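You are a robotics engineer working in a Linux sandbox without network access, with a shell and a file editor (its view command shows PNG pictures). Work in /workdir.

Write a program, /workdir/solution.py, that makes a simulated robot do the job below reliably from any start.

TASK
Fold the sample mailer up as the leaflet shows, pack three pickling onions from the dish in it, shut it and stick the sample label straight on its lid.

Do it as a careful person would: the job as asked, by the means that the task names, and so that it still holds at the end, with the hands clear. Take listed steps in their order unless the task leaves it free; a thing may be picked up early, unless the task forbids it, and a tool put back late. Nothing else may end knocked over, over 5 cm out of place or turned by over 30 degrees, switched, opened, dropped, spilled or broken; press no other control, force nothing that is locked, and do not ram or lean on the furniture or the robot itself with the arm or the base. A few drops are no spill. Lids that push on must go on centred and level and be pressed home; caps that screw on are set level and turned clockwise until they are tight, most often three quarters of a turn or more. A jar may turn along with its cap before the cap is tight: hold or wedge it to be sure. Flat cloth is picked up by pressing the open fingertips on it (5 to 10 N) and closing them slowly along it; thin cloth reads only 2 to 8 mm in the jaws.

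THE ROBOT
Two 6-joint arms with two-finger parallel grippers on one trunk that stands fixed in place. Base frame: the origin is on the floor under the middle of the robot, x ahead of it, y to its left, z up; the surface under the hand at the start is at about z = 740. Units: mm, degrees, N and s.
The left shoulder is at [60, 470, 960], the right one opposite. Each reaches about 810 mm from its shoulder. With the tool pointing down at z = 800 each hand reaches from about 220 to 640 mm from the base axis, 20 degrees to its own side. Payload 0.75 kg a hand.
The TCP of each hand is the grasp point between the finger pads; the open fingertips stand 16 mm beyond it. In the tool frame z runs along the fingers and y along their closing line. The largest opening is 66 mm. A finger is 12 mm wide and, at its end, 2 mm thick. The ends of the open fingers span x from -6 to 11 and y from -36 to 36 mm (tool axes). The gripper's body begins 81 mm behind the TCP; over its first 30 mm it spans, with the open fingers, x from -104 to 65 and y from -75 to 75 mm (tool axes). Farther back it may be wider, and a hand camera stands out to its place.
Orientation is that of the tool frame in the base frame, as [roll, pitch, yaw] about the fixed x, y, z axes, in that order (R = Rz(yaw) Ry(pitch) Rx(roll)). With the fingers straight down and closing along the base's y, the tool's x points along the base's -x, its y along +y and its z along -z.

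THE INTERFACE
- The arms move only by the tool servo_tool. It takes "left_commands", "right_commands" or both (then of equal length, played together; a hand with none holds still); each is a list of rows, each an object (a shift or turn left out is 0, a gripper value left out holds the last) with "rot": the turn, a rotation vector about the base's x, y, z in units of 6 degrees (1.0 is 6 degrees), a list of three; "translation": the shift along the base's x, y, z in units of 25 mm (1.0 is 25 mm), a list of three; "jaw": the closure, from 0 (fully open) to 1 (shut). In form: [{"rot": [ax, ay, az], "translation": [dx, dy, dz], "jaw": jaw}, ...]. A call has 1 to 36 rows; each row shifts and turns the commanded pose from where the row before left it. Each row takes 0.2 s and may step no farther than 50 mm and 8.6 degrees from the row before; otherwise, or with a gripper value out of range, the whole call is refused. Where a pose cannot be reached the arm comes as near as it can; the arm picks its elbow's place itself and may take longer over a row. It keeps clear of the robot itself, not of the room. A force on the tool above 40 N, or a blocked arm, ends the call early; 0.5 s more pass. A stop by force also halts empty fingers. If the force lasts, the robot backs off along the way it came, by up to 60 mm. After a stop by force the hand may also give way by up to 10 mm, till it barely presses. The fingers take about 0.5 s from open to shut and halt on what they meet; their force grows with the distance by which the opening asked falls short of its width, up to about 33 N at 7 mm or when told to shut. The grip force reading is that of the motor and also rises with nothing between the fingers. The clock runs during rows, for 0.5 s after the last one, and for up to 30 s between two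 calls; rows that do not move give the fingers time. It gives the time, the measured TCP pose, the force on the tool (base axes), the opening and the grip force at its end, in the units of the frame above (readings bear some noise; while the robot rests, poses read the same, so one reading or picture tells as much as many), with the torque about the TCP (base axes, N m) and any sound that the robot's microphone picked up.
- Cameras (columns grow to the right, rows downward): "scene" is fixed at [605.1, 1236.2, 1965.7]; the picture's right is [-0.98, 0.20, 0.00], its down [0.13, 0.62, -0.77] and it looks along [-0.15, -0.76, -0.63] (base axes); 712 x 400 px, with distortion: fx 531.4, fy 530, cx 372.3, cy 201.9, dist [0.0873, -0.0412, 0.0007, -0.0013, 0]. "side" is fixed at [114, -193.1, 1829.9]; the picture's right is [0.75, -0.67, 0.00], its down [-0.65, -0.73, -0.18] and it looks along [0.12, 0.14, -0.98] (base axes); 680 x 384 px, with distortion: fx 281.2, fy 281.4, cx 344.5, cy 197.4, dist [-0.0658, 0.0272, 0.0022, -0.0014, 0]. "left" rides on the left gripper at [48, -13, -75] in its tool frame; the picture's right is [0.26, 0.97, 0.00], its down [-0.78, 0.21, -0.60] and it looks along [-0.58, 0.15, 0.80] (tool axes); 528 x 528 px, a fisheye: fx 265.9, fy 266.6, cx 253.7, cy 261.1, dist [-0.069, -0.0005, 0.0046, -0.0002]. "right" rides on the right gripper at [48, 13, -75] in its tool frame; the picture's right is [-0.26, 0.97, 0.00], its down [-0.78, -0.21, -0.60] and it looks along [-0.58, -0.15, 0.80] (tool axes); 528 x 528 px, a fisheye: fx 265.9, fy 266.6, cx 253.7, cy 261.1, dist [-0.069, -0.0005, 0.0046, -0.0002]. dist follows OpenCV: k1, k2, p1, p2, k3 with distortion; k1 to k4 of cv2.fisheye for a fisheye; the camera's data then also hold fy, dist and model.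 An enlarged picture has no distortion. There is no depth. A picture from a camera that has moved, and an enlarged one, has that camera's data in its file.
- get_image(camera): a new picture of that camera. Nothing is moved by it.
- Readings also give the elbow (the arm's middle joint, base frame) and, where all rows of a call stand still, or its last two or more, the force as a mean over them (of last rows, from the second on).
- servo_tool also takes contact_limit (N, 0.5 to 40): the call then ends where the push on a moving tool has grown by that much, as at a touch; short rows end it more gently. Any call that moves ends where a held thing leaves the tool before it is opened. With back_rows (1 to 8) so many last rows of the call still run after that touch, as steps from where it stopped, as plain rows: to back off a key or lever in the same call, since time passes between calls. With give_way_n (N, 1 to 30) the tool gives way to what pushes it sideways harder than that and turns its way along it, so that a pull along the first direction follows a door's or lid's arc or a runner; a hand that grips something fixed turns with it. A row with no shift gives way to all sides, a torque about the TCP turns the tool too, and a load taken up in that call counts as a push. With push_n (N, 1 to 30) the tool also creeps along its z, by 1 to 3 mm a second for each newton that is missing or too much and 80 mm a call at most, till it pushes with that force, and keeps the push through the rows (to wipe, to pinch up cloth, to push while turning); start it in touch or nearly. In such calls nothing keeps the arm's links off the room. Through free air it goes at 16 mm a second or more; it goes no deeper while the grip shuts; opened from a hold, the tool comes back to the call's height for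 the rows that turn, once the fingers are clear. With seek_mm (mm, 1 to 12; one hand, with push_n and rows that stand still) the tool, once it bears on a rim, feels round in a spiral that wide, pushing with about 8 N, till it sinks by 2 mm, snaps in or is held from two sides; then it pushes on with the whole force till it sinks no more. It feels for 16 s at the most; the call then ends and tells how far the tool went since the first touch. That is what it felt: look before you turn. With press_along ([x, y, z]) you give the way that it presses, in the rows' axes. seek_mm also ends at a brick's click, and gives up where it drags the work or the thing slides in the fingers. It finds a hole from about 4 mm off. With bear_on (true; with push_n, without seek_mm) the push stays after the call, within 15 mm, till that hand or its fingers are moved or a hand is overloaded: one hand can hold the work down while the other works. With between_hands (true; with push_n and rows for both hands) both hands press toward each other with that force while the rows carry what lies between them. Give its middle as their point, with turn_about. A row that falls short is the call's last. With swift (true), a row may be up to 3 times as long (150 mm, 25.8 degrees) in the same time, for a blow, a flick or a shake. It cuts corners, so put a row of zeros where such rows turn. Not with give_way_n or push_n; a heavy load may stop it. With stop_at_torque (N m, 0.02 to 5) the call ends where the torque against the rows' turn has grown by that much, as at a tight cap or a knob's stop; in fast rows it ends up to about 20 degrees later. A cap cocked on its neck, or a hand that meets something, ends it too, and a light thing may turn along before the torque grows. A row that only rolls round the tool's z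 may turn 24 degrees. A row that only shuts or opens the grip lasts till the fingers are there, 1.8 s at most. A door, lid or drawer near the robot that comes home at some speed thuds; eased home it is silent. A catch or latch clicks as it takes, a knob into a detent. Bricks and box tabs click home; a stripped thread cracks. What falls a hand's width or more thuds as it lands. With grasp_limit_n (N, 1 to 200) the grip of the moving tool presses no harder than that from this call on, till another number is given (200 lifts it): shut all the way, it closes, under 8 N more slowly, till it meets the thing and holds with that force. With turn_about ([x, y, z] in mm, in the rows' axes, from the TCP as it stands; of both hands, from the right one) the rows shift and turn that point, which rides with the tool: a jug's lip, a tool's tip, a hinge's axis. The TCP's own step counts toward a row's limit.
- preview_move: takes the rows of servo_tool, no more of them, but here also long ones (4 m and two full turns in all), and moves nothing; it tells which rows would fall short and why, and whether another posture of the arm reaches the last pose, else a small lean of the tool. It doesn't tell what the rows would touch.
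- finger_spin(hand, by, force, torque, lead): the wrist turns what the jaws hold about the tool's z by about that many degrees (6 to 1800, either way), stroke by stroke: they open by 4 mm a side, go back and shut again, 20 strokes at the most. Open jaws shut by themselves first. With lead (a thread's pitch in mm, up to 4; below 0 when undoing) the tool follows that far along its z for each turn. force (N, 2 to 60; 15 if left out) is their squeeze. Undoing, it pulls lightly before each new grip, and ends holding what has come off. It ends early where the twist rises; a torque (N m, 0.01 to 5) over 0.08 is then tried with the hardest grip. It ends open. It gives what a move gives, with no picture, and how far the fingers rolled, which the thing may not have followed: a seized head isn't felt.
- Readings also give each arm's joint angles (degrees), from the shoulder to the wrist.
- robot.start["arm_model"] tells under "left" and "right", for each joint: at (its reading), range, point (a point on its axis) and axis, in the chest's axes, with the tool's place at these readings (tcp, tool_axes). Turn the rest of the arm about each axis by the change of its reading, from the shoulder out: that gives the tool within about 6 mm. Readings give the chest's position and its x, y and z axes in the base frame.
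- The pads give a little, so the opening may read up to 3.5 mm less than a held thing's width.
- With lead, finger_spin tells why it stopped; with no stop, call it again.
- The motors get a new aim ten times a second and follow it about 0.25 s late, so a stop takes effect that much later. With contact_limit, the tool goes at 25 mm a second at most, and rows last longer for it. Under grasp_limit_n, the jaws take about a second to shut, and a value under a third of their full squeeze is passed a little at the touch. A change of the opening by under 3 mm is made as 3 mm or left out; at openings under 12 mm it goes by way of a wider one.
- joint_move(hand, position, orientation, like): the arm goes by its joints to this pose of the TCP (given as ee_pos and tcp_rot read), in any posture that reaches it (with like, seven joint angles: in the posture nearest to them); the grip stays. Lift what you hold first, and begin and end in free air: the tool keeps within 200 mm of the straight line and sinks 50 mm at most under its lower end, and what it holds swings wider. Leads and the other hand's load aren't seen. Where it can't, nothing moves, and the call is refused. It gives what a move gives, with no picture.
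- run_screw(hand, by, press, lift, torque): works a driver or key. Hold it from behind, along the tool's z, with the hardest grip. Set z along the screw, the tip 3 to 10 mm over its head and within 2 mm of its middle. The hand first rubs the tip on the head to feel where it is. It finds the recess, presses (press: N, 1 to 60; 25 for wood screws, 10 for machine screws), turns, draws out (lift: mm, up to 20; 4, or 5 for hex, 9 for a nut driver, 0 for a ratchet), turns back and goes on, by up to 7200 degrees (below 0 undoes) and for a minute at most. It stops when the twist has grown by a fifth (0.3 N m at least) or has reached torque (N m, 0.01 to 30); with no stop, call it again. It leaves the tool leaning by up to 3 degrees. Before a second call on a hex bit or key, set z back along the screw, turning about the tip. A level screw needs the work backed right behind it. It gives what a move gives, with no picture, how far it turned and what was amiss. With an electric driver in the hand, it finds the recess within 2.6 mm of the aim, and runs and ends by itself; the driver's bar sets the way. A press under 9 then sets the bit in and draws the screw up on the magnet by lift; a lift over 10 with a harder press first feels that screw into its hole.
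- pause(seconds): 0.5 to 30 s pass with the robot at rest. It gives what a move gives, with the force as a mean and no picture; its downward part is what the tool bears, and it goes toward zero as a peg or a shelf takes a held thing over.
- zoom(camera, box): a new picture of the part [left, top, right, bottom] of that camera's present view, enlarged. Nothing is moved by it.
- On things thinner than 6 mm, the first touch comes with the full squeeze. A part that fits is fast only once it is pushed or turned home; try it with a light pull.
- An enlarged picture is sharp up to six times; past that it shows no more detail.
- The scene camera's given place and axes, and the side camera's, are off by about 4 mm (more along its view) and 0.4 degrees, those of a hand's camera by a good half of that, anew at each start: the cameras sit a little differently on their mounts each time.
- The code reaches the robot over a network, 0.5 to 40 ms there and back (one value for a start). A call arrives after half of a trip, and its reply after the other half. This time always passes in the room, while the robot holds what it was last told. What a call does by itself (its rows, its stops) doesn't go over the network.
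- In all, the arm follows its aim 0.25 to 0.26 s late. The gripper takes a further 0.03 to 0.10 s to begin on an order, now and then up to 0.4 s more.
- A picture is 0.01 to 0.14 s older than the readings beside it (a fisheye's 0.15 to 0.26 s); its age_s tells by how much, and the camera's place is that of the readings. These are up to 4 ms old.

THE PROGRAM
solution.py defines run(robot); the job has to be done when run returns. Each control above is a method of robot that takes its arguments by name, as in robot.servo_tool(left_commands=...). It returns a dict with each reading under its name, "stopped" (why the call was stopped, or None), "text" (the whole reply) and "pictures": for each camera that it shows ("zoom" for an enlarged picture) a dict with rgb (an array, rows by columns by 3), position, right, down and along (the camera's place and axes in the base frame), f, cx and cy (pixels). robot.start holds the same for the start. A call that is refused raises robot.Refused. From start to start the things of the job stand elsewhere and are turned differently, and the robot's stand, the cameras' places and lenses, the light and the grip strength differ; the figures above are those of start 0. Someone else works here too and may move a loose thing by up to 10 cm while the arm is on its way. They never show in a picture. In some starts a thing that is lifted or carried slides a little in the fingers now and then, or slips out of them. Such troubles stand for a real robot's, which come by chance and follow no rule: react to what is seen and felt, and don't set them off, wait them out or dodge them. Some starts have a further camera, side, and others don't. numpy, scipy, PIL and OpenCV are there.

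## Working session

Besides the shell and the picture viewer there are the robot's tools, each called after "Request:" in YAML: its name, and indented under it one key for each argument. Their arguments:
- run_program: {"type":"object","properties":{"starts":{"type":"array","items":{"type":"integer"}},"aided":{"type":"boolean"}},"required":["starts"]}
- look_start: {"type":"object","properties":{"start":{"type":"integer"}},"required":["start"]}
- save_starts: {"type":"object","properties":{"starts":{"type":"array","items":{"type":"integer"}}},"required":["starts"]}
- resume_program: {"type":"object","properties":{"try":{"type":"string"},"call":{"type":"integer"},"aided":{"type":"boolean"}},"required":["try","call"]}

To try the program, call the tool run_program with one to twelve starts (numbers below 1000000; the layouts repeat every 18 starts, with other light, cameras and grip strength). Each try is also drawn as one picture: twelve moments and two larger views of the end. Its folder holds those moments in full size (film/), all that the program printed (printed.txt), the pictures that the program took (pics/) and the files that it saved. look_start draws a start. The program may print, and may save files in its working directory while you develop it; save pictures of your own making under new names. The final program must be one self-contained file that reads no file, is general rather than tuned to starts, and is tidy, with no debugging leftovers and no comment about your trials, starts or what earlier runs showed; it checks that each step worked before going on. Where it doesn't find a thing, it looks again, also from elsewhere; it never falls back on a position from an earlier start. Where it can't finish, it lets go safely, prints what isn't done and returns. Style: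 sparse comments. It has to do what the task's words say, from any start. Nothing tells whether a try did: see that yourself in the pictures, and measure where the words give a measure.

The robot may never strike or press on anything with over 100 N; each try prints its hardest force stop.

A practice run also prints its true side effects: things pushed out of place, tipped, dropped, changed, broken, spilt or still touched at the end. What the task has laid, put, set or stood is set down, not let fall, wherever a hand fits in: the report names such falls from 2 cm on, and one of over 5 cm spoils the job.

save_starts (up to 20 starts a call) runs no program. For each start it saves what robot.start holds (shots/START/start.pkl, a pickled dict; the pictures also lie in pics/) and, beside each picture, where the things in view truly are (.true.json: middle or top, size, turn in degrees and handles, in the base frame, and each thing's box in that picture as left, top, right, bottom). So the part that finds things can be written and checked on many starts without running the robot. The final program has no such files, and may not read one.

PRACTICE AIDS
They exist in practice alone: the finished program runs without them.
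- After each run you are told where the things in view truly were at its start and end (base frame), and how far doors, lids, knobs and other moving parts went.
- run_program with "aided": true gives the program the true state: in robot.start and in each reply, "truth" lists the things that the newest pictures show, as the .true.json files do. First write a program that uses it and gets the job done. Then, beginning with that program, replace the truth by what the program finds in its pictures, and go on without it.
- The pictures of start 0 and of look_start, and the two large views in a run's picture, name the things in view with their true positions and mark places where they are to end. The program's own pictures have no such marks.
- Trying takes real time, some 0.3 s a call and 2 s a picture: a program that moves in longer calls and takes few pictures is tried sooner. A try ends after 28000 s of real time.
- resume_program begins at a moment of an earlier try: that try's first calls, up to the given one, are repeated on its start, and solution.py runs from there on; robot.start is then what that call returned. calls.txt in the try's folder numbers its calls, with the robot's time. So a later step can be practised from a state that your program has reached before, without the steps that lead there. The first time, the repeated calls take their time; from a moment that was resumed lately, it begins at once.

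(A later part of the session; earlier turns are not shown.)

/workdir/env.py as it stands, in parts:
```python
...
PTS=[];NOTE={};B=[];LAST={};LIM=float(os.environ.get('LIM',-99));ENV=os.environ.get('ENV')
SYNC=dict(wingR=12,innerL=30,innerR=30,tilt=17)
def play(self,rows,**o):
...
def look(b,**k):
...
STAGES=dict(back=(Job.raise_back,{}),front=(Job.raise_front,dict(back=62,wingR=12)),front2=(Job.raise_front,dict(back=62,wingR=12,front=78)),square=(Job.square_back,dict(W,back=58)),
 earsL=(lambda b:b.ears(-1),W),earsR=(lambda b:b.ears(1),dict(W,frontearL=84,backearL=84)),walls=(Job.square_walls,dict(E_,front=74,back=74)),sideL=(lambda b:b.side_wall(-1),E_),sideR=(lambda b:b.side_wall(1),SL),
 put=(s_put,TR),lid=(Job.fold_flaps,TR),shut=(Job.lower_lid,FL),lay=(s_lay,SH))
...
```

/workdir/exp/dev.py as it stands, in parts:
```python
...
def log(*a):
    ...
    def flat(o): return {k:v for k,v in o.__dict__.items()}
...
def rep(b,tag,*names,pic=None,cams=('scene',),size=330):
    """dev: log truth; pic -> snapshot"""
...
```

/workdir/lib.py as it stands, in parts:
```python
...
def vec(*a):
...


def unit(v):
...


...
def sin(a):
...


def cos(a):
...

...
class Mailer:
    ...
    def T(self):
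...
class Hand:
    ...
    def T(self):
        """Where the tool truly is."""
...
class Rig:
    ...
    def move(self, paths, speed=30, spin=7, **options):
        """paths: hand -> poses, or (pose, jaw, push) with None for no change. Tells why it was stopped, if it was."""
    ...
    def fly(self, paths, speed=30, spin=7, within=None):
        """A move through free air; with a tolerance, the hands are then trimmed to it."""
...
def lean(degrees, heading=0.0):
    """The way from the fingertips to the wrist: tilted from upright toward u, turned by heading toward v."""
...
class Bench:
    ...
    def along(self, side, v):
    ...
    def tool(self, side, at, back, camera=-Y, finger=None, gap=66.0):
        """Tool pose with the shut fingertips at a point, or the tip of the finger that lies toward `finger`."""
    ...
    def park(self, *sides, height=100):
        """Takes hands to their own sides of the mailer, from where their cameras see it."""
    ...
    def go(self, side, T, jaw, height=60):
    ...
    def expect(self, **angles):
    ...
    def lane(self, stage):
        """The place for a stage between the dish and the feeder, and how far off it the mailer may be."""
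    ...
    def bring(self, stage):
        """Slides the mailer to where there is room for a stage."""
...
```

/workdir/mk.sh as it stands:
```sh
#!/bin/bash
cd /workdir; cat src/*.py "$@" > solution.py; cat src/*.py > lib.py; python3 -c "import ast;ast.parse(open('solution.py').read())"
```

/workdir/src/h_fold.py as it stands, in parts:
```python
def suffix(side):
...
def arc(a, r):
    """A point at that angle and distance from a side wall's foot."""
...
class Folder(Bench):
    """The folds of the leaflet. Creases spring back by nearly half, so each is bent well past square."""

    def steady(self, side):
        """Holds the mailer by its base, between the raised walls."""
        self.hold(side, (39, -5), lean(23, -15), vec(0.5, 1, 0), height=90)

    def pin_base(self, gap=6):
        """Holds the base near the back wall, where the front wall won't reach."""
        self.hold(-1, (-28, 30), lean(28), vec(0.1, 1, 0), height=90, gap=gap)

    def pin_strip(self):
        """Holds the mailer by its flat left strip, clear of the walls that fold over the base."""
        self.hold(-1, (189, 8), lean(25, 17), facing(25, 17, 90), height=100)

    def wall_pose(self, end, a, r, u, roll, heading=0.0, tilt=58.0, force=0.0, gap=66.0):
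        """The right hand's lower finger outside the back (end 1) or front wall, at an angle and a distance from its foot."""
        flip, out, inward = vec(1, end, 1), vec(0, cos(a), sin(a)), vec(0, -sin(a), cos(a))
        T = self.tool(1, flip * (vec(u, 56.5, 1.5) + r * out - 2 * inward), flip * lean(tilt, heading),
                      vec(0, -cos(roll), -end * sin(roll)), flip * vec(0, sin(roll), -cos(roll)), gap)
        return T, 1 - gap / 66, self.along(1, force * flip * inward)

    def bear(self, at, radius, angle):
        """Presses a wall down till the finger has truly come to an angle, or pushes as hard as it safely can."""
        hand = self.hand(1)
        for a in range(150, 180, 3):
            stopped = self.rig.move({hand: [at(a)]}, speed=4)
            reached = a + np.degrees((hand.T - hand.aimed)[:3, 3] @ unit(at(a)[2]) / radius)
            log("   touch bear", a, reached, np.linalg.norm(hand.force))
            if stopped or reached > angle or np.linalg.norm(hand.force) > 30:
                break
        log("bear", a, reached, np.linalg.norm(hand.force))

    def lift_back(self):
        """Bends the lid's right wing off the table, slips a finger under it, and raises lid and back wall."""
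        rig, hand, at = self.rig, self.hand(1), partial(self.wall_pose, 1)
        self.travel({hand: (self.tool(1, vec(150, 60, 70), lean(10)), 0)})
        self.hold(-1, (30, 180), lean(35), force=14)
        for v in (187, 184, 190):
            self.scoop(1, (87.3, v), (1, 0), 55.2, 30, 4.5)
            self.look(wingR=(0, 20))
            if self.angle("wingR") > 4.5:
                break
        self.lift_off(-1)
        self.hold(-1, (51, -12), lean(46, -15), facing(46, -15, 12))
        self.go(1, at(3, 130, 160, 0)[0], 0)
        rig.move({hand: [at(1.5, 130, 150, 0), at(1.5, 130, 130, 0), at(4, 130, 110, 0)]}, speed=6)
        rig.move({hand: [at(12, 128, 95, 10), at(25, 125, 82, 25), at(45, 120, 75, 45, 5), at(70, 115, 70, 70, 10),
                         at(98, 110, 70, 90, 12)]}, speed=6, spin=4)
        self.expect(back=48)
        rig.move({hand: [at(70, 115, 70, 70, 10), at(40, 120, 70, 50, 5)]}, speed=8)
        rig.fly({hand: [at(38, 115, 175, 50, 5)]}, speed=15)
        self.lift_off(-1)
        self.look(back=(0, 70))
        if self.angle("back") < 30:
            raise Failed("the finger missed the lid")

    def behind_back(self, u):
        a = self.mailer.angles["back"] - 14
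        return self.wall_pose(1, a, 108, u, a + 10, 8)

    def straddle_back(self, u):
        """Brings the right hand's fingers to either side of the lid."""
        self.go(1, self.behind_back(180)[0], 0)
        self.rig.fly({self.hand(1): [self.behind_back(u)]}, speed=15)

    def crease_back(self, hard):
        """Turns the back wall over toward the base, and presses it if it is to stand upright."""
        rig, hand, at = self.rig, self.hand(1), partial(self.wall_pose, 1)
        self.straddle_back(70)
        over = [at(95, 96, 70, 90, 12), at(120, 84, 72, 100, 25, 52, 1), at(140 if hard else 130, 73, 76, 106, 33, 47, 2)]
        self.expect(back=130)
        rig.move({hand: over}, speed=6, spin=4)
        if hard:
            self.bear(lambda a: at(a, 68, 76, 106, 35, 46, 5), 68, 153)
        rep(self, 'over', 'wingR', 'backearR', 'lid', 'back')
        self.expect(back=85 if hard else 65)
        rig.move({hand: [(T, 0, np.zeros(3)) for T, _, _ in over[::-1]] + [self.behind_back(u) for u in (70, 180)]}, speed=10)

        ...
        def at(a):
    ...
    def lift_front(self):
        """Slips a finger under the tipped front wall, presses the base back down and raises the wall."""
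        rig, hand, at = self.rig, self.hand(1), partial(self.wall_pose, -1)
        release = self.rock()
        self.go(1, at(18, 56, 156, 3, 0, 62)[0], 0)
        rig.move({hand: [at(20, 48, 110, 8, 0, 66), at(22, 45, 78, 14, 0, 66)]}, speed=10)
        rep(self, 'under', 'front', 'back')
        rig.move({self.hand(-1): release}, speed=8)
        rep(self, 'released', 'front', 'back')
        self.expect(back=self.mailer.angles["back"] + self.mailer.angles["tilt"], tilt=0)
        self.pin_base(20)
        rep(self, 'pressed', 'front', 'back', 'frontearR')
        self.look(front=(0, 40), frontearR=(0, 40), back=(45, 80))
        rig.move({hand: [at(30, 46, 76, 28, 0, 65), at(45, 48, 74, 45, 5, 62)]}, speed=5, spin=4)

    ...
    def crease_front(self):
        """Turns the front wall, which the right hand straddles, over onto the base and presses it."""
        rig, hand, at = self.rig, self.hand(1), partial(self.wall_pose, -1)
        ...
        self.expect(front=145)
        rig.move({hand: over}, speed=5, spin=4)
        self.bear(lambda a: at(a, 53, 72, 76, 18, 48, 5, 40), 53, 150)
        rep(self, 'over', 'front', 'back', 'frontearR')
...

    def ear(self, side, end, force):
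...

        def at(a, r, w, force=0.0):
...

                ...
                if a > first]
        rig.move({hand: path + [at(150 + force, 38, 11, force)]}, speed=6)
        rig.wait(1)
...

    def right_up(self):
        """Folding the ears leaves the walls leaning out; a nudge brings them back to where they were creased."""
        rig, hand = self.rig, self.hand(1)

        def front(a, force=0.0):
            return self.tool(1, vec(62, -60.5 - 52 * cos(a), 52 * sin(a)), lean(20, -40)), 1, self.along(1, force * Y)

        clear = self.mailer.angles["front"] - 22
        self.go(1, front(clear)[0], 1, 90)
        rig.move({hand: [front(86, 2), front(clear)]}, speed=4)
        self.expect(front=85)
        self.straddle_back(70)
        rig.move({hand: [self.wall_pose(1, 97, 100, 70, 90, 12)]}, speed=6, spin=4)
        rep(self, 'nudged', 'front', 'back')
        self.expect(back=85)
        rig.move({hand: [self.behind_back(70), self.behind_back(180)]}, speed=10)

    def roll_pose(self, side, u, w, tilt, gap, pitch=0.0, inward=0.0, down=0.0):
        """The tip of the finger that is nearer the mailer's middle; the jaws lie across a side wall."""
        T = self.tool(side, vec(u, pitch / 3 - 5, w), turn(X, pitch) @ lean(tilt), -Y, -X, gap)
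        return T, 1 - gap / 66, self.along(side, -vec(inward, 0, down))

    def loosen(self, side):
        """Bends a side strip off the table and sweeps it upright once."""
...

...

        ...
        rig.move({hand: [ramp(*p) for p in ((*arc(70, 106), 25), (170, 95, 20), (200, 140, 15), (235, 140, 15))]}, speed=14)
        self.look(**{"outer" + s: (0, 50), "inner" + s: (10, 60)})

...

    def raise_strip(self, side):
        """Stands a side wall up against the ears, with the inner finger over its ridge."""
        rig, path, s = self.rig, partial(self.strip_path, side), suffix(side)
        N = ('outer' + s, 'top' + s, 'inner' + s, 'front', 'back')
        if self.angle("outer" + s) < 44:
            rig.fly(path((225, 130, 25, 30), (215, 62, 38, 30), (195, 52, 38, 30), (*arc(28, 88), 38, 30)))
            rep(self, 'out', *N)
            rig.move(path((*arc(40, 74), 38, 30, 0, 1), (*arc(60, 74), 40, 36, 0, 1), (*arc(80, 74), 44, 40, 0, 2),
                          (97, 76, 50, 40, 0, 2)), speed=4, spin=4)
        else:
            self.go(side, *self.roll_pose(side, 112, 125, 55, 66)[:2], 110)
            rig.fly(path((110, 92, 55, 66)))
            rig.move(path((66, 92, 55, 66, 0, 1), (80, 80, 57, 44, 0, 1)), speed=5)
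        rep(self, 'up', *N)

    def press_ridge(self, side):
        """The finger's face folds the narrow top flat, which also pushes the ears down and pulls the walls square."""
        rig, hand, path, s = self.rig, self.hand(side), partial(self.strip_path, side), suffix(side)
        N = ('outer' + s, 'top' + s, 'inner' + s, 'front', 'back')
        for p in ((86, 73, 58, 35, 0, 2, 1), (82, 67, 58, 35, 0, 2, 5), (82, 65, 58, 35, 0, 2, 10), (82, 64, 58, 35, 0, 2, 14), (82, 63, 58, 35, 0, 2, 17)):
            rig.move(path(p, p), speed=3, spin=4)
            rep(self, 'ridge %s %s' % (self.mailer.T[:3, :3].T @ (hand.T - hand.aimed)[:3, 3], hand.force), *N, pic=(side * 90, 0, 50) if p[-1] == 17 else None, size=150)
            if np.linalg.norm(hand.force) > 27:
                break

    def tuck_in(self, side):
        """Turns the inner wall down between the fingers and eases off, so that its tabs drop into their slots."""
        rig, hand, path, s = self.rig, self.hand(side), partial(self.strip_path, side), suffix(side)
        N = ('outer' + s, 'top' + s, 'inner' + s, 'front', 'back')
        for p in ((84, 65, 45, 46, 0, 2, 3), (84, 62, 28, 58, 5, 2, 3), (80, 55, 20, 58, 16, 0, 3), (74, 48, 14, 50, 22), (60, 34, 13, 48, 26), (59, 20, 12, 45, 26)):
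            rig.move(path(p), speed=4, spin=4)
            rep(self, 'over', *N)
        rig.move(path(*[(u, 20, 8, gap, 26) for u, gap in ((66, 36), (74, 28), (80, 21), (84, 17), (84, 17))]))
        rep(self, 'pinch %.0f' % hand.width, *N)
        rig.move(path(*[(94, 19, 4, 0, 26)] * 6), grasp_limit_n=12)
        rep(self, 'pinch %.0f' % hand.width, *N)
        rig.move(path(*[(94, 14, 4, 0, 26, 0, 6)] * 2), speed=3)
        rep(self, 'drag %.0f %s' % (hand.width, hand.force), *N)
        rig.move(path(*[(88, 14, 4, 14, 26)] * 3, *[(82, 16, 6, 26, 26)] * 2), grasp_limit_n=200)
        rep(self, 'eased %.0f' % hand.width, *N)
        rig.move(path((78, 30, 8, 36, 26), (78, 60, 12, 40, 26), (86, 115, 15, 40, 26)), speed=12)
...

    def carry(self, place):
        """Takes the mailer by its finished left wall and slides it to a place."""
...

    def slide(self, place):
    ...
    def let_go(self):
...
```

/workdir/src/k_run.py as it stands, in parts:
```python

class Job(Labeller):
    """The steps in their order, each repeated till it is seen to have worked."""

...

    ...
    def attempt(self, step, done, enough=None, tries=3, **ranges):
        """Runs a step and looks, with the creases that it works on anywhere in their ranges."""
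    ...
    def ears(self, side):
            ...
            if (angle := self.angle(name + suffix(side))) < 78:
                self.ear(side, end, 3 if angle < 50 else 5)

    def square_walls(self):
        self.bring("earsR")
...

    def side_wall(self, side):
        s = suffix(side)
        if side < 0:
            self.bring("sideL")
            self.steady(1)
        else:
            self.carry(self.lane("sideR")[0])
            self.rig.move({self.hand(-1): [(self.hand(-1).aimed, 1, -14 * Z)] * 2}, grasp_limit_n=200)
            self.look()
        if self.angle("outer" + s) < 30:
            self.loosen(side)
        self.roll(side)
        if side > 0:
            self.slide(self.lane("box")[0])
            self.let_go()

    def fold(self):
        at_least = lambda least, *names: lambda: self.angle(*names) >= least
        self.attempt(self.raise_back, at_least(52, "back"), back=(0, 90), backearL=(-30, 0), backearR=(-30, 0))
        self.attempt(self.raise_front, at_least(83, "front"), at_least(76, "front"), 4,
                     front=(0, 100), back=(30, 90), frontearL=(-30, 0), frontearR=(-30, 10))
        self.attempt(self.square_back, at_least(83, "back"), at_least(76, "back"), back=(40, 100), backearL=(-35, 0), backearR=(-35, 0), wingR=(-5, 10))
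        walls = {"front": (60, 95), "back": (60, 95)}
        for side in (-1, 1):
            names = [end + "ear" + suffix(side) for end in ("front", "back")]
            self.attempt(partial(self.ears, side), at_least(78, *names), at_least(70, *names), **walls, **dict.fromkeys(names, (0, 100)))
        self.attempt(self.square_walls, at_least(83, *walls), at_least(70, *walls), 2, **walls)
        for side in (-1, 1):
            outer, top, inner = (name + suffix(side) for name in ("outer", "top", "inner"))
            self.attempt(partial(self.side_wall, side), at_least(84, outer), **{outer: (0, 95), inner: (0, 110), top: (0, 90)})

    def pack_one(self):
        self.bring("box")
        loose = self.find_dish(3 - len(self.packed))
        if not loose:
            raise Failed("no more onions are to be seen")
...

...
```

```bash
cd /workdir && python3 - <<'E'
s=open('src/h_fold.py').read()
def sub(a,b,n=1):
    global s
    assert s.count(a)>=1,a
    s=s.replace(a,b)
sub('''    def wall_pose(self, end, a, r, u, roll, heading=0.0, tilt=58.0, force=0.0, gap=66.0):
        """The right hand's lower finger''','''    def wall_pose(self, end, a, r, u, roll, heading=0.0, tilt=58.0, force=0.0, gap=66.0, side=1):
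        """A hand's lower finger''')
sub("T = self.tool(1, flip * (vec(u, 56.5, 1.5)","T = self.tool(side, flip * (vec(u, 56.5, 1.5)")
sub("self.along(1, force * flip * inward)","self.along(side, force * flip * inward)")
a=s.index('    def bear(');b=s.index('    def lift_back')
s=s[:a]+'''    def bear(self, name, at, radius, rest):
        """Presses a wall down till the finger has truly come to its angle: further, if the wall came to rest short before."""
        hand = self.hand(1)
        angle = self.pressed[name] + (88 - rest) / 0.7 if name in self.pressed else 154
        for a in range(150, 180, 3):
            stopped = self.rig.move({hand: [at(a)]}, speed=4)
            self.pressed[name] = a + np.degrees((hand.T - hand.aimed)[:3, 3] @ unit(at(a)[2]) / radius)
            log("   touch bear", a, self.pressed[name], np.linalg.norm(hand.force))
            if stopped or self.pressed[name] > angle - 1 or np.linalg.norm(hand.force) > 30:
                break
        log("bear", a, self.pressed[name], np.linalg.norm(hand.force))

'''+s[b:]
sub('''    def behind_back(self, u):
        a = self.mailer.angles["back"] - 14
        return self.wall_pose(1, a, 108, u, a + 10, 8)

    def straddle_back(self, u):
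        """Brings the right hand's fingers to either side of the lid."""
        self.go(1, self.behind_back(180)[0], 0)
        self.rig.fly({self.hand(1): [self.behind_back(u)]}, speed=15)
''','''    def behind_back(self, u, side=1):
        a = self.mailer.angles["back"] - 14
        return self.wall_pose(1, a, 108, u, a + 10, 8, side=side)

    def straddle_back(self, side):
        """Brings a hand's fingers to either side of the lid."""
        self.go(side, self.behind_back(180, side)[0], 0, 100)
        self.rig.fly({self.hand(side): [self.behind_back(70, side)]}, speed=15)
''')
sub('''        rig, hand, at = self.rig, self.hand(1), partial(self.wall_pose, 1)
        self.straddle_back(70)
''','''        rig, hand, at, rest = self.rig, self.hand(1), partial(self.wall_pose, 1), self.angle("back")
        self.straddle_back(1)
''')
sub('self.bear(lambda a: at(a, 68, 76, 106, 35, 46, 5), 68, 153)','self.bear("back", lambda a: at(a, 68, 76, 106, 35, 46, 5), 68, rest)')
sub('''        rig, hand, at = self.rig, self.hand(1), partial(self.wall_pose, -1)
        over = ''','''        rig, hand, at, rest = self.rig, self.hand(1), partial(self.wall_pose, -1), self.angle("front")
        over = ''')
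sub('self.bear(lambda a: at(a, 53, 72, 76, 18, 48, 5, 40), 53, 150)','self.bear("front", lambda a: at(a, 53, 72, 76, 18, 48, 5, 40), 53, rest)')
sub('at(150 + force, 38, 11, force)','at(153 + 6 * end + force, 38, 11, force)')
a=s.index('    def right_up(');b=s.index('    def roll_pose')
s=s[:a]+'''    def right_up(self):
        """Folding the ears leaves the walls leaning out; a nudge by the left hand brings them back to where they were creased."""
        rig, hand = self.rig, self.hand(-1)

        def front(a, force=0.0):
            return self.tool(-1, vec(62, -60.5 - 52 * cos(a), 52 * sin(a)), lean(20, -40)), 1, self.along(-1, force * Y)

        if self.angle("front") < 87:
            clear = self.angle("front") - 22
            self.go(-1, front(clear)[0], 1, 100)
            rig.move({hand: [front(94, 2)] * 2}, speed=4)
            rep(self, 'nudged', 'front', 'back')
            rig.move({hand: [front(clear)]}, speed=8)
            self.expect(front=86)
        if self.angle("back") < 87:
            self.straddle_back(-1)
            rig.move({hand: [self.wall_pose(1, 97, 100, 70, 90, 12, side=-1)]}, speed=6, spin=4)
            rep(self, 'nudged', 'front', 'back')
            self.expect(back=86)
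            rig.move({hand: [self.behind_back(u, -1) for u in (70, 180)]}, speed=10)

'''+s[b:]
sub('''self.look(**{"outer" + s: (0, 50), "inner" + s: (10, 60)})''','''self.look(**{"outer" + s: (0, 50), "inner" + s: (10, 60)}, front=(60, 95), back=(60, 95))''')
a=s.index('    def raise_strip(');b=s.index('    def carry(self, place):')
s=s[:a]+'''    def raise_strip(self, side):
        """Stands a loosened strip up against the ears and breaks its top over them."""
        rig, path, s = self.rig, partial(self.strip_path, side), suffix(side)
        N = ('outer' + s, 'top' + s, 'inner' + s, 'front', 'back')
        self.go(side, *self.roll_pose(side, 225, 130, 25, 30)[:2], 110)
        rig.fly(path((215, 62, 38, 30), (195, 52, 38, 30), (*arc(28, 88), 38, 30)), within=1.5)
        rep(self, 'out', *N)
        rig.move(path((*arc(40, 74), 38, 30, 0, 1), (*arc(60, 74), 38, 45, 0, 1), (*arc(80, 74), 33, 58, 0, 2),
                      (97, 75, 30, 58, 0, 3)), speed=4, spin=4)
        rep(self, 'up', *N)
        # Pressing close to the inner crease makes the top crease give instead.
        for p in ((93, 74, 30, 58, 0, 3, 2), (90, 71, 30, 58, 0, 3, 4), (88, 67, 28, 58, 5, 2, 5),
                  (87, 63, 25, 58, 10, 1, 5), (86, 58, 20, 58, 16, 0, 4)):
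            rig.move(path(p, p), speed=3, spin=4)
        rep(self, 'break', *N)

    def press_ridge(self, side):
        """One finger stands a rolled wall up, if it has sprung open, and the other's face presses its top flat."""
        rig, hand, path, s = self.rig, self.hand(side), partial(self.strip_path, side), suffix(side)
        N = ('outer' + s, 'top' + s, 'inner' + s, 'front', 'back')
        self.go(side, *self.roll_pose(side, 112, 115, 55, 66)[:2], 100)
        rig.fly(path((110, 92, 55, 66)))
        rig.move(path((68, 92, 55, 66, 0, 1), (81, 80, 57, 42, 0, 1), (84, 70, 58, 36, 0, 1, 2)), speed=6)
        rep(self, 'up', *N)
        for w, down in ((66, 6), (64, 11), (63, 15)):
            rig.move(path(*[(83, w, 58, 36, 0, 1, down)] * 2), speed=3)
            rep(self, 'ridge %s %s' % (self.mailer.T[:3, :3].T @ (hand.T - hand.aimed)[:3, 3], hand.force), *N)
            if np.linalg.norm(hand.force) > 24:
                break

    def tuck_in(self, side):
        """Turns the inner wall down between the fingers, drags it and eases off, so that its tabs drop into their slots."""
        rig, hand, path, s = self.rig, self.hand(side), partial(self.strip_path, side), suffix(side)
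        N = ('outer' + s, 'top' + s, 'inner' + s, 'front', 'back')
        rig.move(path((76, 50, 14, 50, 22), (60, 34, 13, 48, 26), (58, 18, 12, 46, 26)), speed=4, spin=4)
        rep(self, 'wide', *N)
        rig.move(path(*[(u, 18, 8, gap, 26) for u, gap in ((64, 38), (64, 38), (73, 29), (73, 29), (80, 21), (80, 21))]))
        rep(self, 'pinch %.0f' % hand.width, *N)
        rig.move(path(*[(94, 18, 4, 0, 26)] * 7), grasp_limit_n=15)
        rep(self, 'pinch %.0f' % hand.width, *N)
        rig.move(path(*[(94, 14, 4, 0, 26, 0, 8)] * 2), speed=3)
        rep(self, 'drag %.0f %s' % (hand.width, hand.force), *N)
        rig.move(path(*[(88, 14, 4, 14, 26)] * 3, *[(82, 16, 6, 26, 26)] * 2), grasp_limit_n=200)
        rep(self, 'eased %.0f' % hand.width, *N)
        rig.move(path((78, 30, 8, 36, 26), (78, 60, 12, 40, 26), (86, 115, 15, 40, 26)), speed=12)
        rep(self, 'off', *N)
        self.expect(**{"outer" + s: 70, "top" + s: 60, "inner" + s: 80})

    def roll(self, side):
        """Rolls a loosened strip over the ears till its tabs click home."""
        rig, path, s = self.rig, partial(self.strip_path, side), suffix(side)
        rig.clicks = 0
        if self.angle("outer" + s) < 44:
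            self.raise_strip(side)
            self.tuck_in(side)
        self.press_ridge(side)
        for _ in range(2):
            if not rig.clicks:
                rig.move(path((84, 65, 45, 46, 0, 1, 3), (84, 62, 28, 58, 5, 1, 3), (82, 56, 20, 58, 16, 0, 3)), speed=4, spin=4)
                self.tuck_in(side)
                self.press_ridge(side)
        rig.move(path((83, 80, 58, 50), (105, 120, 50, 60)), speed=10)
        self.expect(**{"outer" + s: 90, "top" + s: 88, "inner" + s: 92})
        if rig.clicks:
            self.clicked.add(side)

'''+s[b:]
sub('''is bent well past square."""
''','''is bent well past square."""

    def __init__(self, rig, mailer):
        super().__init__(rig, mailer)
        self.pressed, self.clicked = {}, set()
''')
open('src/h_fold.py','w').write(s)

s=open('src/k_run.py').read()
a=s.index('    def square_walls(');b=s.index('    def pack_one')
s=s[:a]+'''    def side_wall(self, side):
        if side < 0:
            self.bring("sideL")
            self.steady(1)
        else:
            self.carry(self.lane("sideR")[0])
            self.rig.move({self.hand(-1): [(self.hand(-1).aimed, 1, -14 * Z)] * 2}, grasp_limit_n=200)
            self.look()
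        if self.angle("outer" + suffix(side)) < 15:
            self.loosen(side)
        if side < 0:
            self.right_up()
        self.roll(side)
        if side > 0:
            self.park(1)
            self.slide(self.lane("box")[0])
            self.let_go()

    def fold(self):
        at_least = lambda least, *names: lambda: self.angle(*names) >= least
        self.attempt(self.raise_back, at_least(52, "back"), back=(0, 90), backearL=(-30, 0), backearR=(-30, 0))
        self.attempt(self.raise_front, at_least(85, "front"), at_least(78, "front"), 4,
                     front=(0, 100), back=(30, 90), frontearL=(-40, 0), frontearR=(-40, 10))
        self.attempt(self.square_back, at_least(85, "back"), at_least(78, "back"),
                     back=(40, 100), backearL=(-40, 0), backearR=(-40, 0), wingR=(-5, 10))
        walls = {"front": (60, 95), "back": (60, 95)}
        for side in (-1, 1):
            names = [end + "ear" + suffix(side) for end in ("front", "back")]
            self.attempt(partial(self.ears, side), at_least(EAR, *names), at_least(74, *names), **walls, **dict.fromkeys(names, (0, 100)))
        for side in (-1, 1):
            outer, top, inner = (name + suffix(side) for name in ("outer", "top", "inner"))
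            self.attempt(partial(self.side_wall, side), lambda: side in self.clicked, at_least(84, outer),
                         **walls, **{outer: (0, 95), inner: (0, 110), top: (0, 90)})

'''+s[b:]
sub("< 78:\n                self.ear","< EAR:\n                self.ear")
sub("class Job(","EAR = 82\n\n\nclass Job(")
open('src/k_run.py','w').write(s)
s=open('env.py').read()
sub("walls=(Job.square_walls,dict(E_,front=74,back=74)),sideL=(lambda b:b.side_wall(-1),E_)","sideL=(lambda b:b.side_wall(-1),dict(E_,front=70,back=78))")
sub("SYNC=dict(wingR=12,","SYNC=dict(wingR=12,outerL=30,outerR=30,")
open('env.py','w').write(s)
E
./mk.sh exp/dev.py; LIM=8 python3 env.py mid | uniq | grep -v "rail-inner"; python3 env.py corners sideL sideR earsL earsR front square
```

```text
  ! crease_back>straddle_back r:rail-wingR 8
  ! crease_back r:rail-wingR -2
back 16/16
  ! lift_front>pin_base>hold>land l:cam-lid 6
front 24/18
  ! pin_base>hold>land l:cam-lid 3
front2 43/26
  ! crease_back r:rail-wingR -16
square 99/40
  ! steady>hold>land r:rail-frontearR 6
  ! ear l:lump-wingL 5
earsL 35/19
  ! ear r:rail-wingR 7, r:lump-wingR 3
earsR 35/20
  ! right_up l:cam-innerL 3
sideL 19/18
sideR 84/21
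put 29/52
  ! crease_lid>crease_flap r:rail-tuck -1
  ! crease_lid>crease_flap r:rail-tuck -6
lid 99/48
  ! shut r:rail-tuck 7
  ! shut r:rail-tuck 2
shut 41/21
  ! cross hands 4
lay 13/24
sideL   18/18       8/22        34/20       22/24       18/13       8/12        34/13       22/14      
sideR   71/15       79/17       84/17       92/17       71/23       79/27       84/25       92/28      
earsL   41/15       11/10       61/16       30/10       41/27       11/24       61/27       30/23      
earsR   11/26       41/28       30/25       61/28       11/12       41/17       30/12       61/17      
front   0/25        35/25       Xlift_fronL 55/27       1/12        31/10       11/14       53/12      
square  99/44       96/35       99/46       99/38       96/43       97/35       99/45       99/38      
```

```bash
cd /workdir && wc -l src/*.py exp/dev.py && cat src/g_job.py
```

```text
    81 src/a_head.py
    68 src/b_cam.py
    91 src/c_model.py
   254 src/d_fit.py
    81 src/d_things.py
   223 src/e_arm.py
   118 src/f_rig.py
   292 src/g_job.py
   303 src/h_fold.py
   163 src/i_pack.py
    92 src/j_label.py
   166 src/k_run.py
   165 exp/dev.py
  2097 total


BOUNDS = np.vstack([box_points((110, -560, 805), (175, 560, 850)), box_points((620, -200, 740), (640, 200, 950))])

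# For each stage: the mailer's x, the y within the arms' reach, and the room (from v, to v, width) to its left and right.
ROOM = {
    "back": (295, (-65, 55), [(-65, 65, 242)], [(-65, 65, 250), (100, 300, 305)]),
    "front": (380, (-65, 50), [(-65, 65, 242)], [(-160, -40, 297), (-50, 150, 280)]),
    "earsL": (380, (-70, 50), [(-150, 100, 250)], [(-65, 65, 245)]),
    "earsR": (380, (-65, 50), [(-65, 65, 242)], [(-120, 100, 292)]),
    "sideL": (380, (-70, 35), [(-65, 65, 260)], [(-65, 65, 245)]),
    "sideR": (385, (0, 90), [(-65, 65, 160)], [(-65, 65, 330)]),
    "box": (372, (-42, -26), [], []),
}


def lean(degrees, heading=0.0):
    """The way from the fingertips to the wrist: tilted from upright toward u, turned by heading toward v."""
    return vec(sin(degrees) * cos(heading), sin(degrees) * sin(heading), cos(degrees))


def facing(degrees, heading, roll):
    """The camera's side of a leaning hand: toward the robot at no heading and roll, upward at a roll of 90."""
    level = vec(sin(heading), -cos(heading), 0)
    return level * cos(roll) + np.cross(level, lean(degrees, heading)) * sin(roll)


class Bench:
    """Moves given in the mailer's frame. side is 1 for the right hand and -1 for the left, which mirrors u."""

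    def __init__(self, rig, mailer):
        self.rig, self.mailer, self.around = rig, mailer, {}

    def hand(self, side):
        return self.rig.right if side > 0 else self.rig.left

    def along(self, side, v):
        return self.mailer.T[:3, :3] @ (vec(side, 1, 1) * v)

    def tool(self, side, at, back, camera=-Y, finger=None, gap=66.0):
        """Tool pose with the shut fingertips at a point, or the tip of the finger that lies toward `finger`."""
        R = aim(-self.along(side, back), self.along(side, camera))
        tip = vec(2, 0, 16)
        if finger is not None:
            tip[1] = np.sign(R[:, 1] @ self.along(side, finger)) * (gap / 2 + 0.5)
        return pose(R, apply(self.mailer.T, vec(side, 1, 1) * at) - R @ tip)

    def above(self, T, height):
        return shifted(T, (0, 0, max(0.0, TABLE + height - T[2, 3])))

    def rise(self, hands, height):
        paths = {h: [(self.above(h.aimed, height), None, np.zeros(3))] for h in hands if h.aimed[2, 3] < TABLE + height - 2}
        if paths:
            self.rig.fly(paths)

    def things(self, hand):
        """Points on all that a hand has to keep clear of."""
        frames, other = self.mailer.frames(), self.hand(hand.side)
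        card = [apply(F, np.vstack([P, EDGE_AT[EDGE_PANEL == k][::2]])) for k, (F, P) in enumerate(zip(frames, PANEL_GRID))]
        gripper = [apply(other.T, box_points(*box)) for box in hull(other.jaw)]
        return np.vstack(card + gripper + [BOUNDS] + list(self.around.values()))

    def cross(self, hand, T, jaw):
        self.rig.swing(hand, hand.route(hand.posture(T), jaw, self.things(hand)), jaw)

    def park(self, *sides, height=100):
        """Takes hands to their own sides of the mailer, from where their cameras see it."""
        self.rise([self.hand(side) for side in sides], height)
        for side in sides:
            self.cross(self.hand(side), self.tool(side, vec(250, -25, 130), Z), self.hand(side).jaw)

    def travel(self, goals, height=60, within=1.5):
        """Each hand rises, crosses over at that height or more, and comes down to its (pose, jaw)."""
        self.rise(goals, height)
        for hand, (T, jaw) in goals.items():
            self.cross(hand, self.above(T, height), jaw)
        self.rig.fly({h: [T] for h, (T, _) in goals.items()}, within=within)

    def go(self, side, T, jaw, height=60):
        self.travel({self.hand(side): (T, jaw)}, height)

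    def expect(self, **angles):
        self.mailer.angles.update(angles)

    def angle(self, *names):
        return min(self.mailer.angles[name] for name in names)

    def views(self):
        rig, frames = self.rig, self.mailer.frames()
        points = np.vstack([apply(F, P[::4]) for F, P in zip(frames, PANEL_GRID) if len(P)])
        return rig.close_ups(points, 70) + [rig.shot(hand.name) for hand in rig.hands]

    def look(self, **ranges):
        """Finds the mailer anew, with the named creases anywhere in their ranges. Tells how far it has moved."""
        before, shots = self.mailer, self.views()
        free = {name: 3.0 for name, angle in before.angles.items() if abs(angle) > 0.5}
        free.update({name: 8.0 for name in ranges})

        def fitted(guess):
            for shot in shots:
                shot.place()
            return fit(guess, shots, (8, 8, 4), free, (16, 9, 5, 3, 3))

        found = fitted(before)
        elsewhere = search(before, shots, 120, np.arange(-30, 31, 10))
        if np.abs((elsewhere.place - found.place) * (1, 1, 3)).max() > 14:
            found = max([(agreement(m, shots), k, m) for k, m in enumerate(fitted(g) for g in (elsewhere, before))])[2]
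        for name, (low, high) in ranges.items():
            guesses = [Mailer(*found.place, {**found.angles, name: a}) for a in np.arange(low, high + 1, 7.0)]
            guess = max(guesses + [found], key=lambda m: agreement(m, shots, 4))
            if abs(guess.angles[name] - found.angles[name]) > 7:
                found = fitted(guess)
        self.mailer = found
        looked(self, shots, ranges)
        return np.abs((found.place - before.place) * (1, 1, 2)).max()

    def confirm(self):
        """A last look before a hand takes hold of the loose mailer."""
        if self.look() > 12:
            raise Moved("the mailer has been moved")

    def touch(self, goals, force, gap=6):
        """Lowers each hand from over its pose till it presses on what lies there. Tells how much higher that is."""
        rig = self.rig
        rig.move({h: [shifted(T, (0, 0, gap))] * 2 for h, T in goals.items()}, speed=6)
        heights = {h: [h.T[2, 3] - T[2, 3]] for h, T in goals.items()}
        for h in goals:
            h.command = shifted(h.command, (0, 0, np.clip(heights[h][0] - gap, -6, 3)))
        moving = list(goals)
        for height in [*np.arange(gap - 4.5, 2, -4), *np.arange(1.5, -14, -2)]:
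            rig.move({h: [shifted(goals[h], (0, 0, height))] for h in moving}, speed=4)
            for h in moving:
                heights[h].append(h.T[2, 3] - goals[h][2, 3])
            moving = [h for h in moving if heights[h][-1] < height + 2.6 or heights[h][-2] > heights[h][-1] + 0.7]
            if not moving:
                break
        else:
            raise Failed("a hand felt no surface under it")
        for h, T in goals.items():
            log("   touch", h.name, np.array(heights[h]), "xy", (h.T - T)[:2, 3], h.force)
        sunk = self.press({h: shifted(T, (0, 0, heights[h][-1])) for h, T in goals.items()}, force)
        return [heights[h][-1] - sunk[h] for h in goals]

    def press(self, goals, force):
        """Pushes down with that force, short of the robot's force stop, following what gives. Tells how far it gave."""
        sunk, pressing, push = dict.fromkeys(goals, 0.0), list(goals), min(force, 10)
        for _ in range(8):
            self.rig.move({h: [(shifted(goals[h], -sunk[h] * Z), None, -push * Z)] for h in pressing})
            gave = {h: goals[h][2, 3] - sunk[h] - h.T[2, 3] for h in pressing}
            log("   touch press", push, [(h.force, round(gave[h], 1)) for h in pressing])
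            pressing = [h for h in pressing if (push < force or gave[h] > 1.5) and np.linalg.norm(h.force) < 24]
            if not pressing:
                break
            for h in pressing:
                sunk[h] += max(gave[h] - 0.8, 0)
            push = min(force, push + 4)
        return sunk

    def land(self, goals, force, gap=6):
        """A touch at table level, which also corrects the hands' height."""
        for hand, height in zip(goals, self.touch(goals, force, gap)):
            hand.local[2] -= height

    def hold(self, side, at, back, camera=-Y, height=60, force=18, gap=6):
        """Presses the card on the table with one hand's shut fingertips."""
        hand, T = self.hand(side), self.tool(side, vec(*at, CARD + 1), back, camera)
        self.go(side, shifted(T, (0, 0, gap + 16)), 1, height)
        if gap < 10:
            self.confirm()
        self.land({hand: T}, force, gap)

    def lift_off(self, *sides):
        hands = [self.hand(side) for side in sides]
        self.rig.move({h: [(shifted(h.aimed, (0, 0, 15)), None, np.zeros(3))] for h in hands}, speed=8)

    def drag(self, place, point):
        """Slides the card to a place under both hands' fingertips."""
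        def tools():
            R = self.mailer.T[:3, :3].T
            return {self.hand(s): self.tool(s, vec(*point), R @ lean(25, -90 * s) * (s, 1, 1), R @ -X * (s, 1, 1)) for s in (1, -1)}

        self.travel({h: (shifted(T, (0, 0, 22)), 1) for h, T in tools().items()})
        self.confirm()
        self.land(tools(), 9)
        first, paths = self.mailer.place, {h: [] for h in self.rig.hands}
        last = tools()
        for t in np.linspace(0.2, 1, 5):
            self.mailer.place = first + (place - first) * t * 1.2
            for h, T in tools().items():
                paths[h].append((T, None, -9 * Z + 3 * unit(T[:3, 3] - last[h][:3, 3] + 1e-6)))
            last = tools()
        self.mailer.place = place
        self.rig.move(paths, speed=16, spin=5)
        self.lift_off(1, -1)

    def lane(self, stage):
        """The place for a stage between the dish and the feeder, and how far off it the mailer may be."""
        x, reach, left, right = ROOM[stage]

        def free(name, side, bands):
            P = self.around[name]
            return min([(side * P[(P[:, 0] > x + a) & (P[:, 0] < x + b), 1]).min(initial=900) - width for a, b, width in bands], default=900)

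        low, high = np.clip([-free("feeder", -1, right), free("dish", 1, left)], *reach)
        y = (low + high) / 2 if low < high else 0.75 * low + 0.25 * high
        return vec(x, y, -90), vec(8, max(5, (high - low) / 2), 4)

    def bring(self, stage):
        """Slides the mailer to where there is room for a stage."""
        for tried in range(6):
            place, within = self.lane(stage)
            log("bring", stage, place, within)
            if np.all(np.abs(self.mailer.place - place) <= within * (1 + 0.2 * tried)):
                return
            if self.angle("lid") > 80:
                self.drag(place, (60, 0, 68))
            elif self.angle("outerL") > 80:
                self.carry(place)
                self.let_go()
            else:
                self.drag(place, (112, 88, 4) if self.angle("back") < 10 else (150, -5, 4))
            self.park(1, -1, height=70)
            self.look()
        raise Failed("the mailer won't slide to where it can be worked on")

    def scoop(self, side, hinge, out, length, angle, force, camera=-Y, height=60):
        """Bends a flat flap up: one fingertip bears on its edge and carries it by friction. Tells if it held."""
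        rig, hand, out = self.rig, self.hand(side), vec(*out, 0)
        back = out * sin(8) + Z * cos(8)

        def at(r, a, rise=0.0):
            return self.tool(side, vec(*hinge, 0.3 + rise) + r * (out * cos(a) + Z * sin(a)), back, camera, out)

        def push(a):
            return self.along(side, -0.85 * force * (out * cos(a) + Z * sin(a)))

        self.go(side, at(length + 5, 0, 22), 0, height)
        self.land({hand: at(length + 5, 0)}, 4)
        rig.move({hand: [(at(length, 0), None, push(0) - 4 * Z)]}, speed=3)
        where(self,hand,'edge',at(length,0))
        rig.move({hand: [(hand.aimed, 1, push(0) - down * Z) for down in np.repeat((3, 2, 1, 0), 3)]}, grasp_limit_n=force)
        where(self,hand,'seat',at(length,0))
        rig.move({hand: [(at(length, a), None, push(a)) for a in (6, 12, 18, 24, 30)]}, speed=3)
        lifted = hand.width
        rig.wait(1.2)
        held = hand.width > max(30, lifted - 7)
        where(self,hand,'top %d %s'%(lifted,held),at(length,30))
        angle = angle if held else 30
        if angle > 30:
            rig.move({hand: [(at(length, a), None, push(a)) for a in np.linspace(30, angle, 5)[1:]]}, speed=3)
            where(self,hand,'top')
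        rig.move({hand: [(at(length + 6, angle), 0, np.zeros(3)), at(length + 16, angle)]}, speed=4, grasp_limit_n=200)
        return held


def calibrate(rig):
    """Finds the flat blank and, by viewing it from many sides, the errors of the arms and the cameras."""
    def stand(at, z=-Z, x=-X):
        rig.fly({h: [pose(aim(vec(1, h.side, 1) * z, vec(1, h.side, 1) * x), vec(1, h.side, 1) * at)] for h in rig.hands})
        return [rig.shot(h.name) for h in rig.hands]

    def overview():
        return rig.close_ups(np.mgrid[150:601:450, -300:301:600, TABLE:TABLE + 1].reshape(3, -1).T, 0)

    wide = stand((330, 350, 960)) + [rig.shot(name) for name in rig.fixed]
    for shot in wide:
        shot.source.white = shot.table_colour()
    after = overview()
    for _ in range(3):
        shots = list(before := after)
        for at, z, x in (((330, 130, 900), (0, 0, -1), (-1, 0, 0)), ((330, 130, 860), (0, -0.2, -1), (0, 1, 0)),
                         ((330, 130, 840), (0, -0.6, -1), (1, 0.8, 0)), ((330, 130, 860), (0, -0.2, -1), (0, 1, 0)),
                         ((300, 130, 860), (-0.3, -0.5, -1), (-1, 0, 0)), ((300, 130, 860), (0.4, 0, -1), (-1, -1, 0))):
            shots += stand(at, z, x)
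        stand((330, 350, 960))
        after = overview()
        changed = sum(np.sum((a.card > 0.8) & (b.clear > 0.8)) for a, b in zip(before, after)) / sum(a.card.sum() for a in before)
        log("changed %.4f" % changed)
        if changed < 0.01:
            break
    mailer = search(Mailer(300, 0, -90), shots, 180, np.arange(-180, 180, 10))
    spreads = {source: source.spread for source in rig.sources.values()}
    for reaches in ((40, 30, 20, 10, 5, 3), (6, 3, 3)):
        for source, spread in spreads.items():
            source.spread = spread
        for shot in shots:
            shot.place()
        mailer = fit(mailer, shots, (15, 15, 6), reaches=reaches, learn=True)
    log('calib', mailer.place, mailer.support, mailer.cost, FRESH.get('at'), rig.left.errors, rig.right.errors)
    if mailer.support < 300:
        raise Failed("the flat mailer is not to be seen")
    return mailer
```

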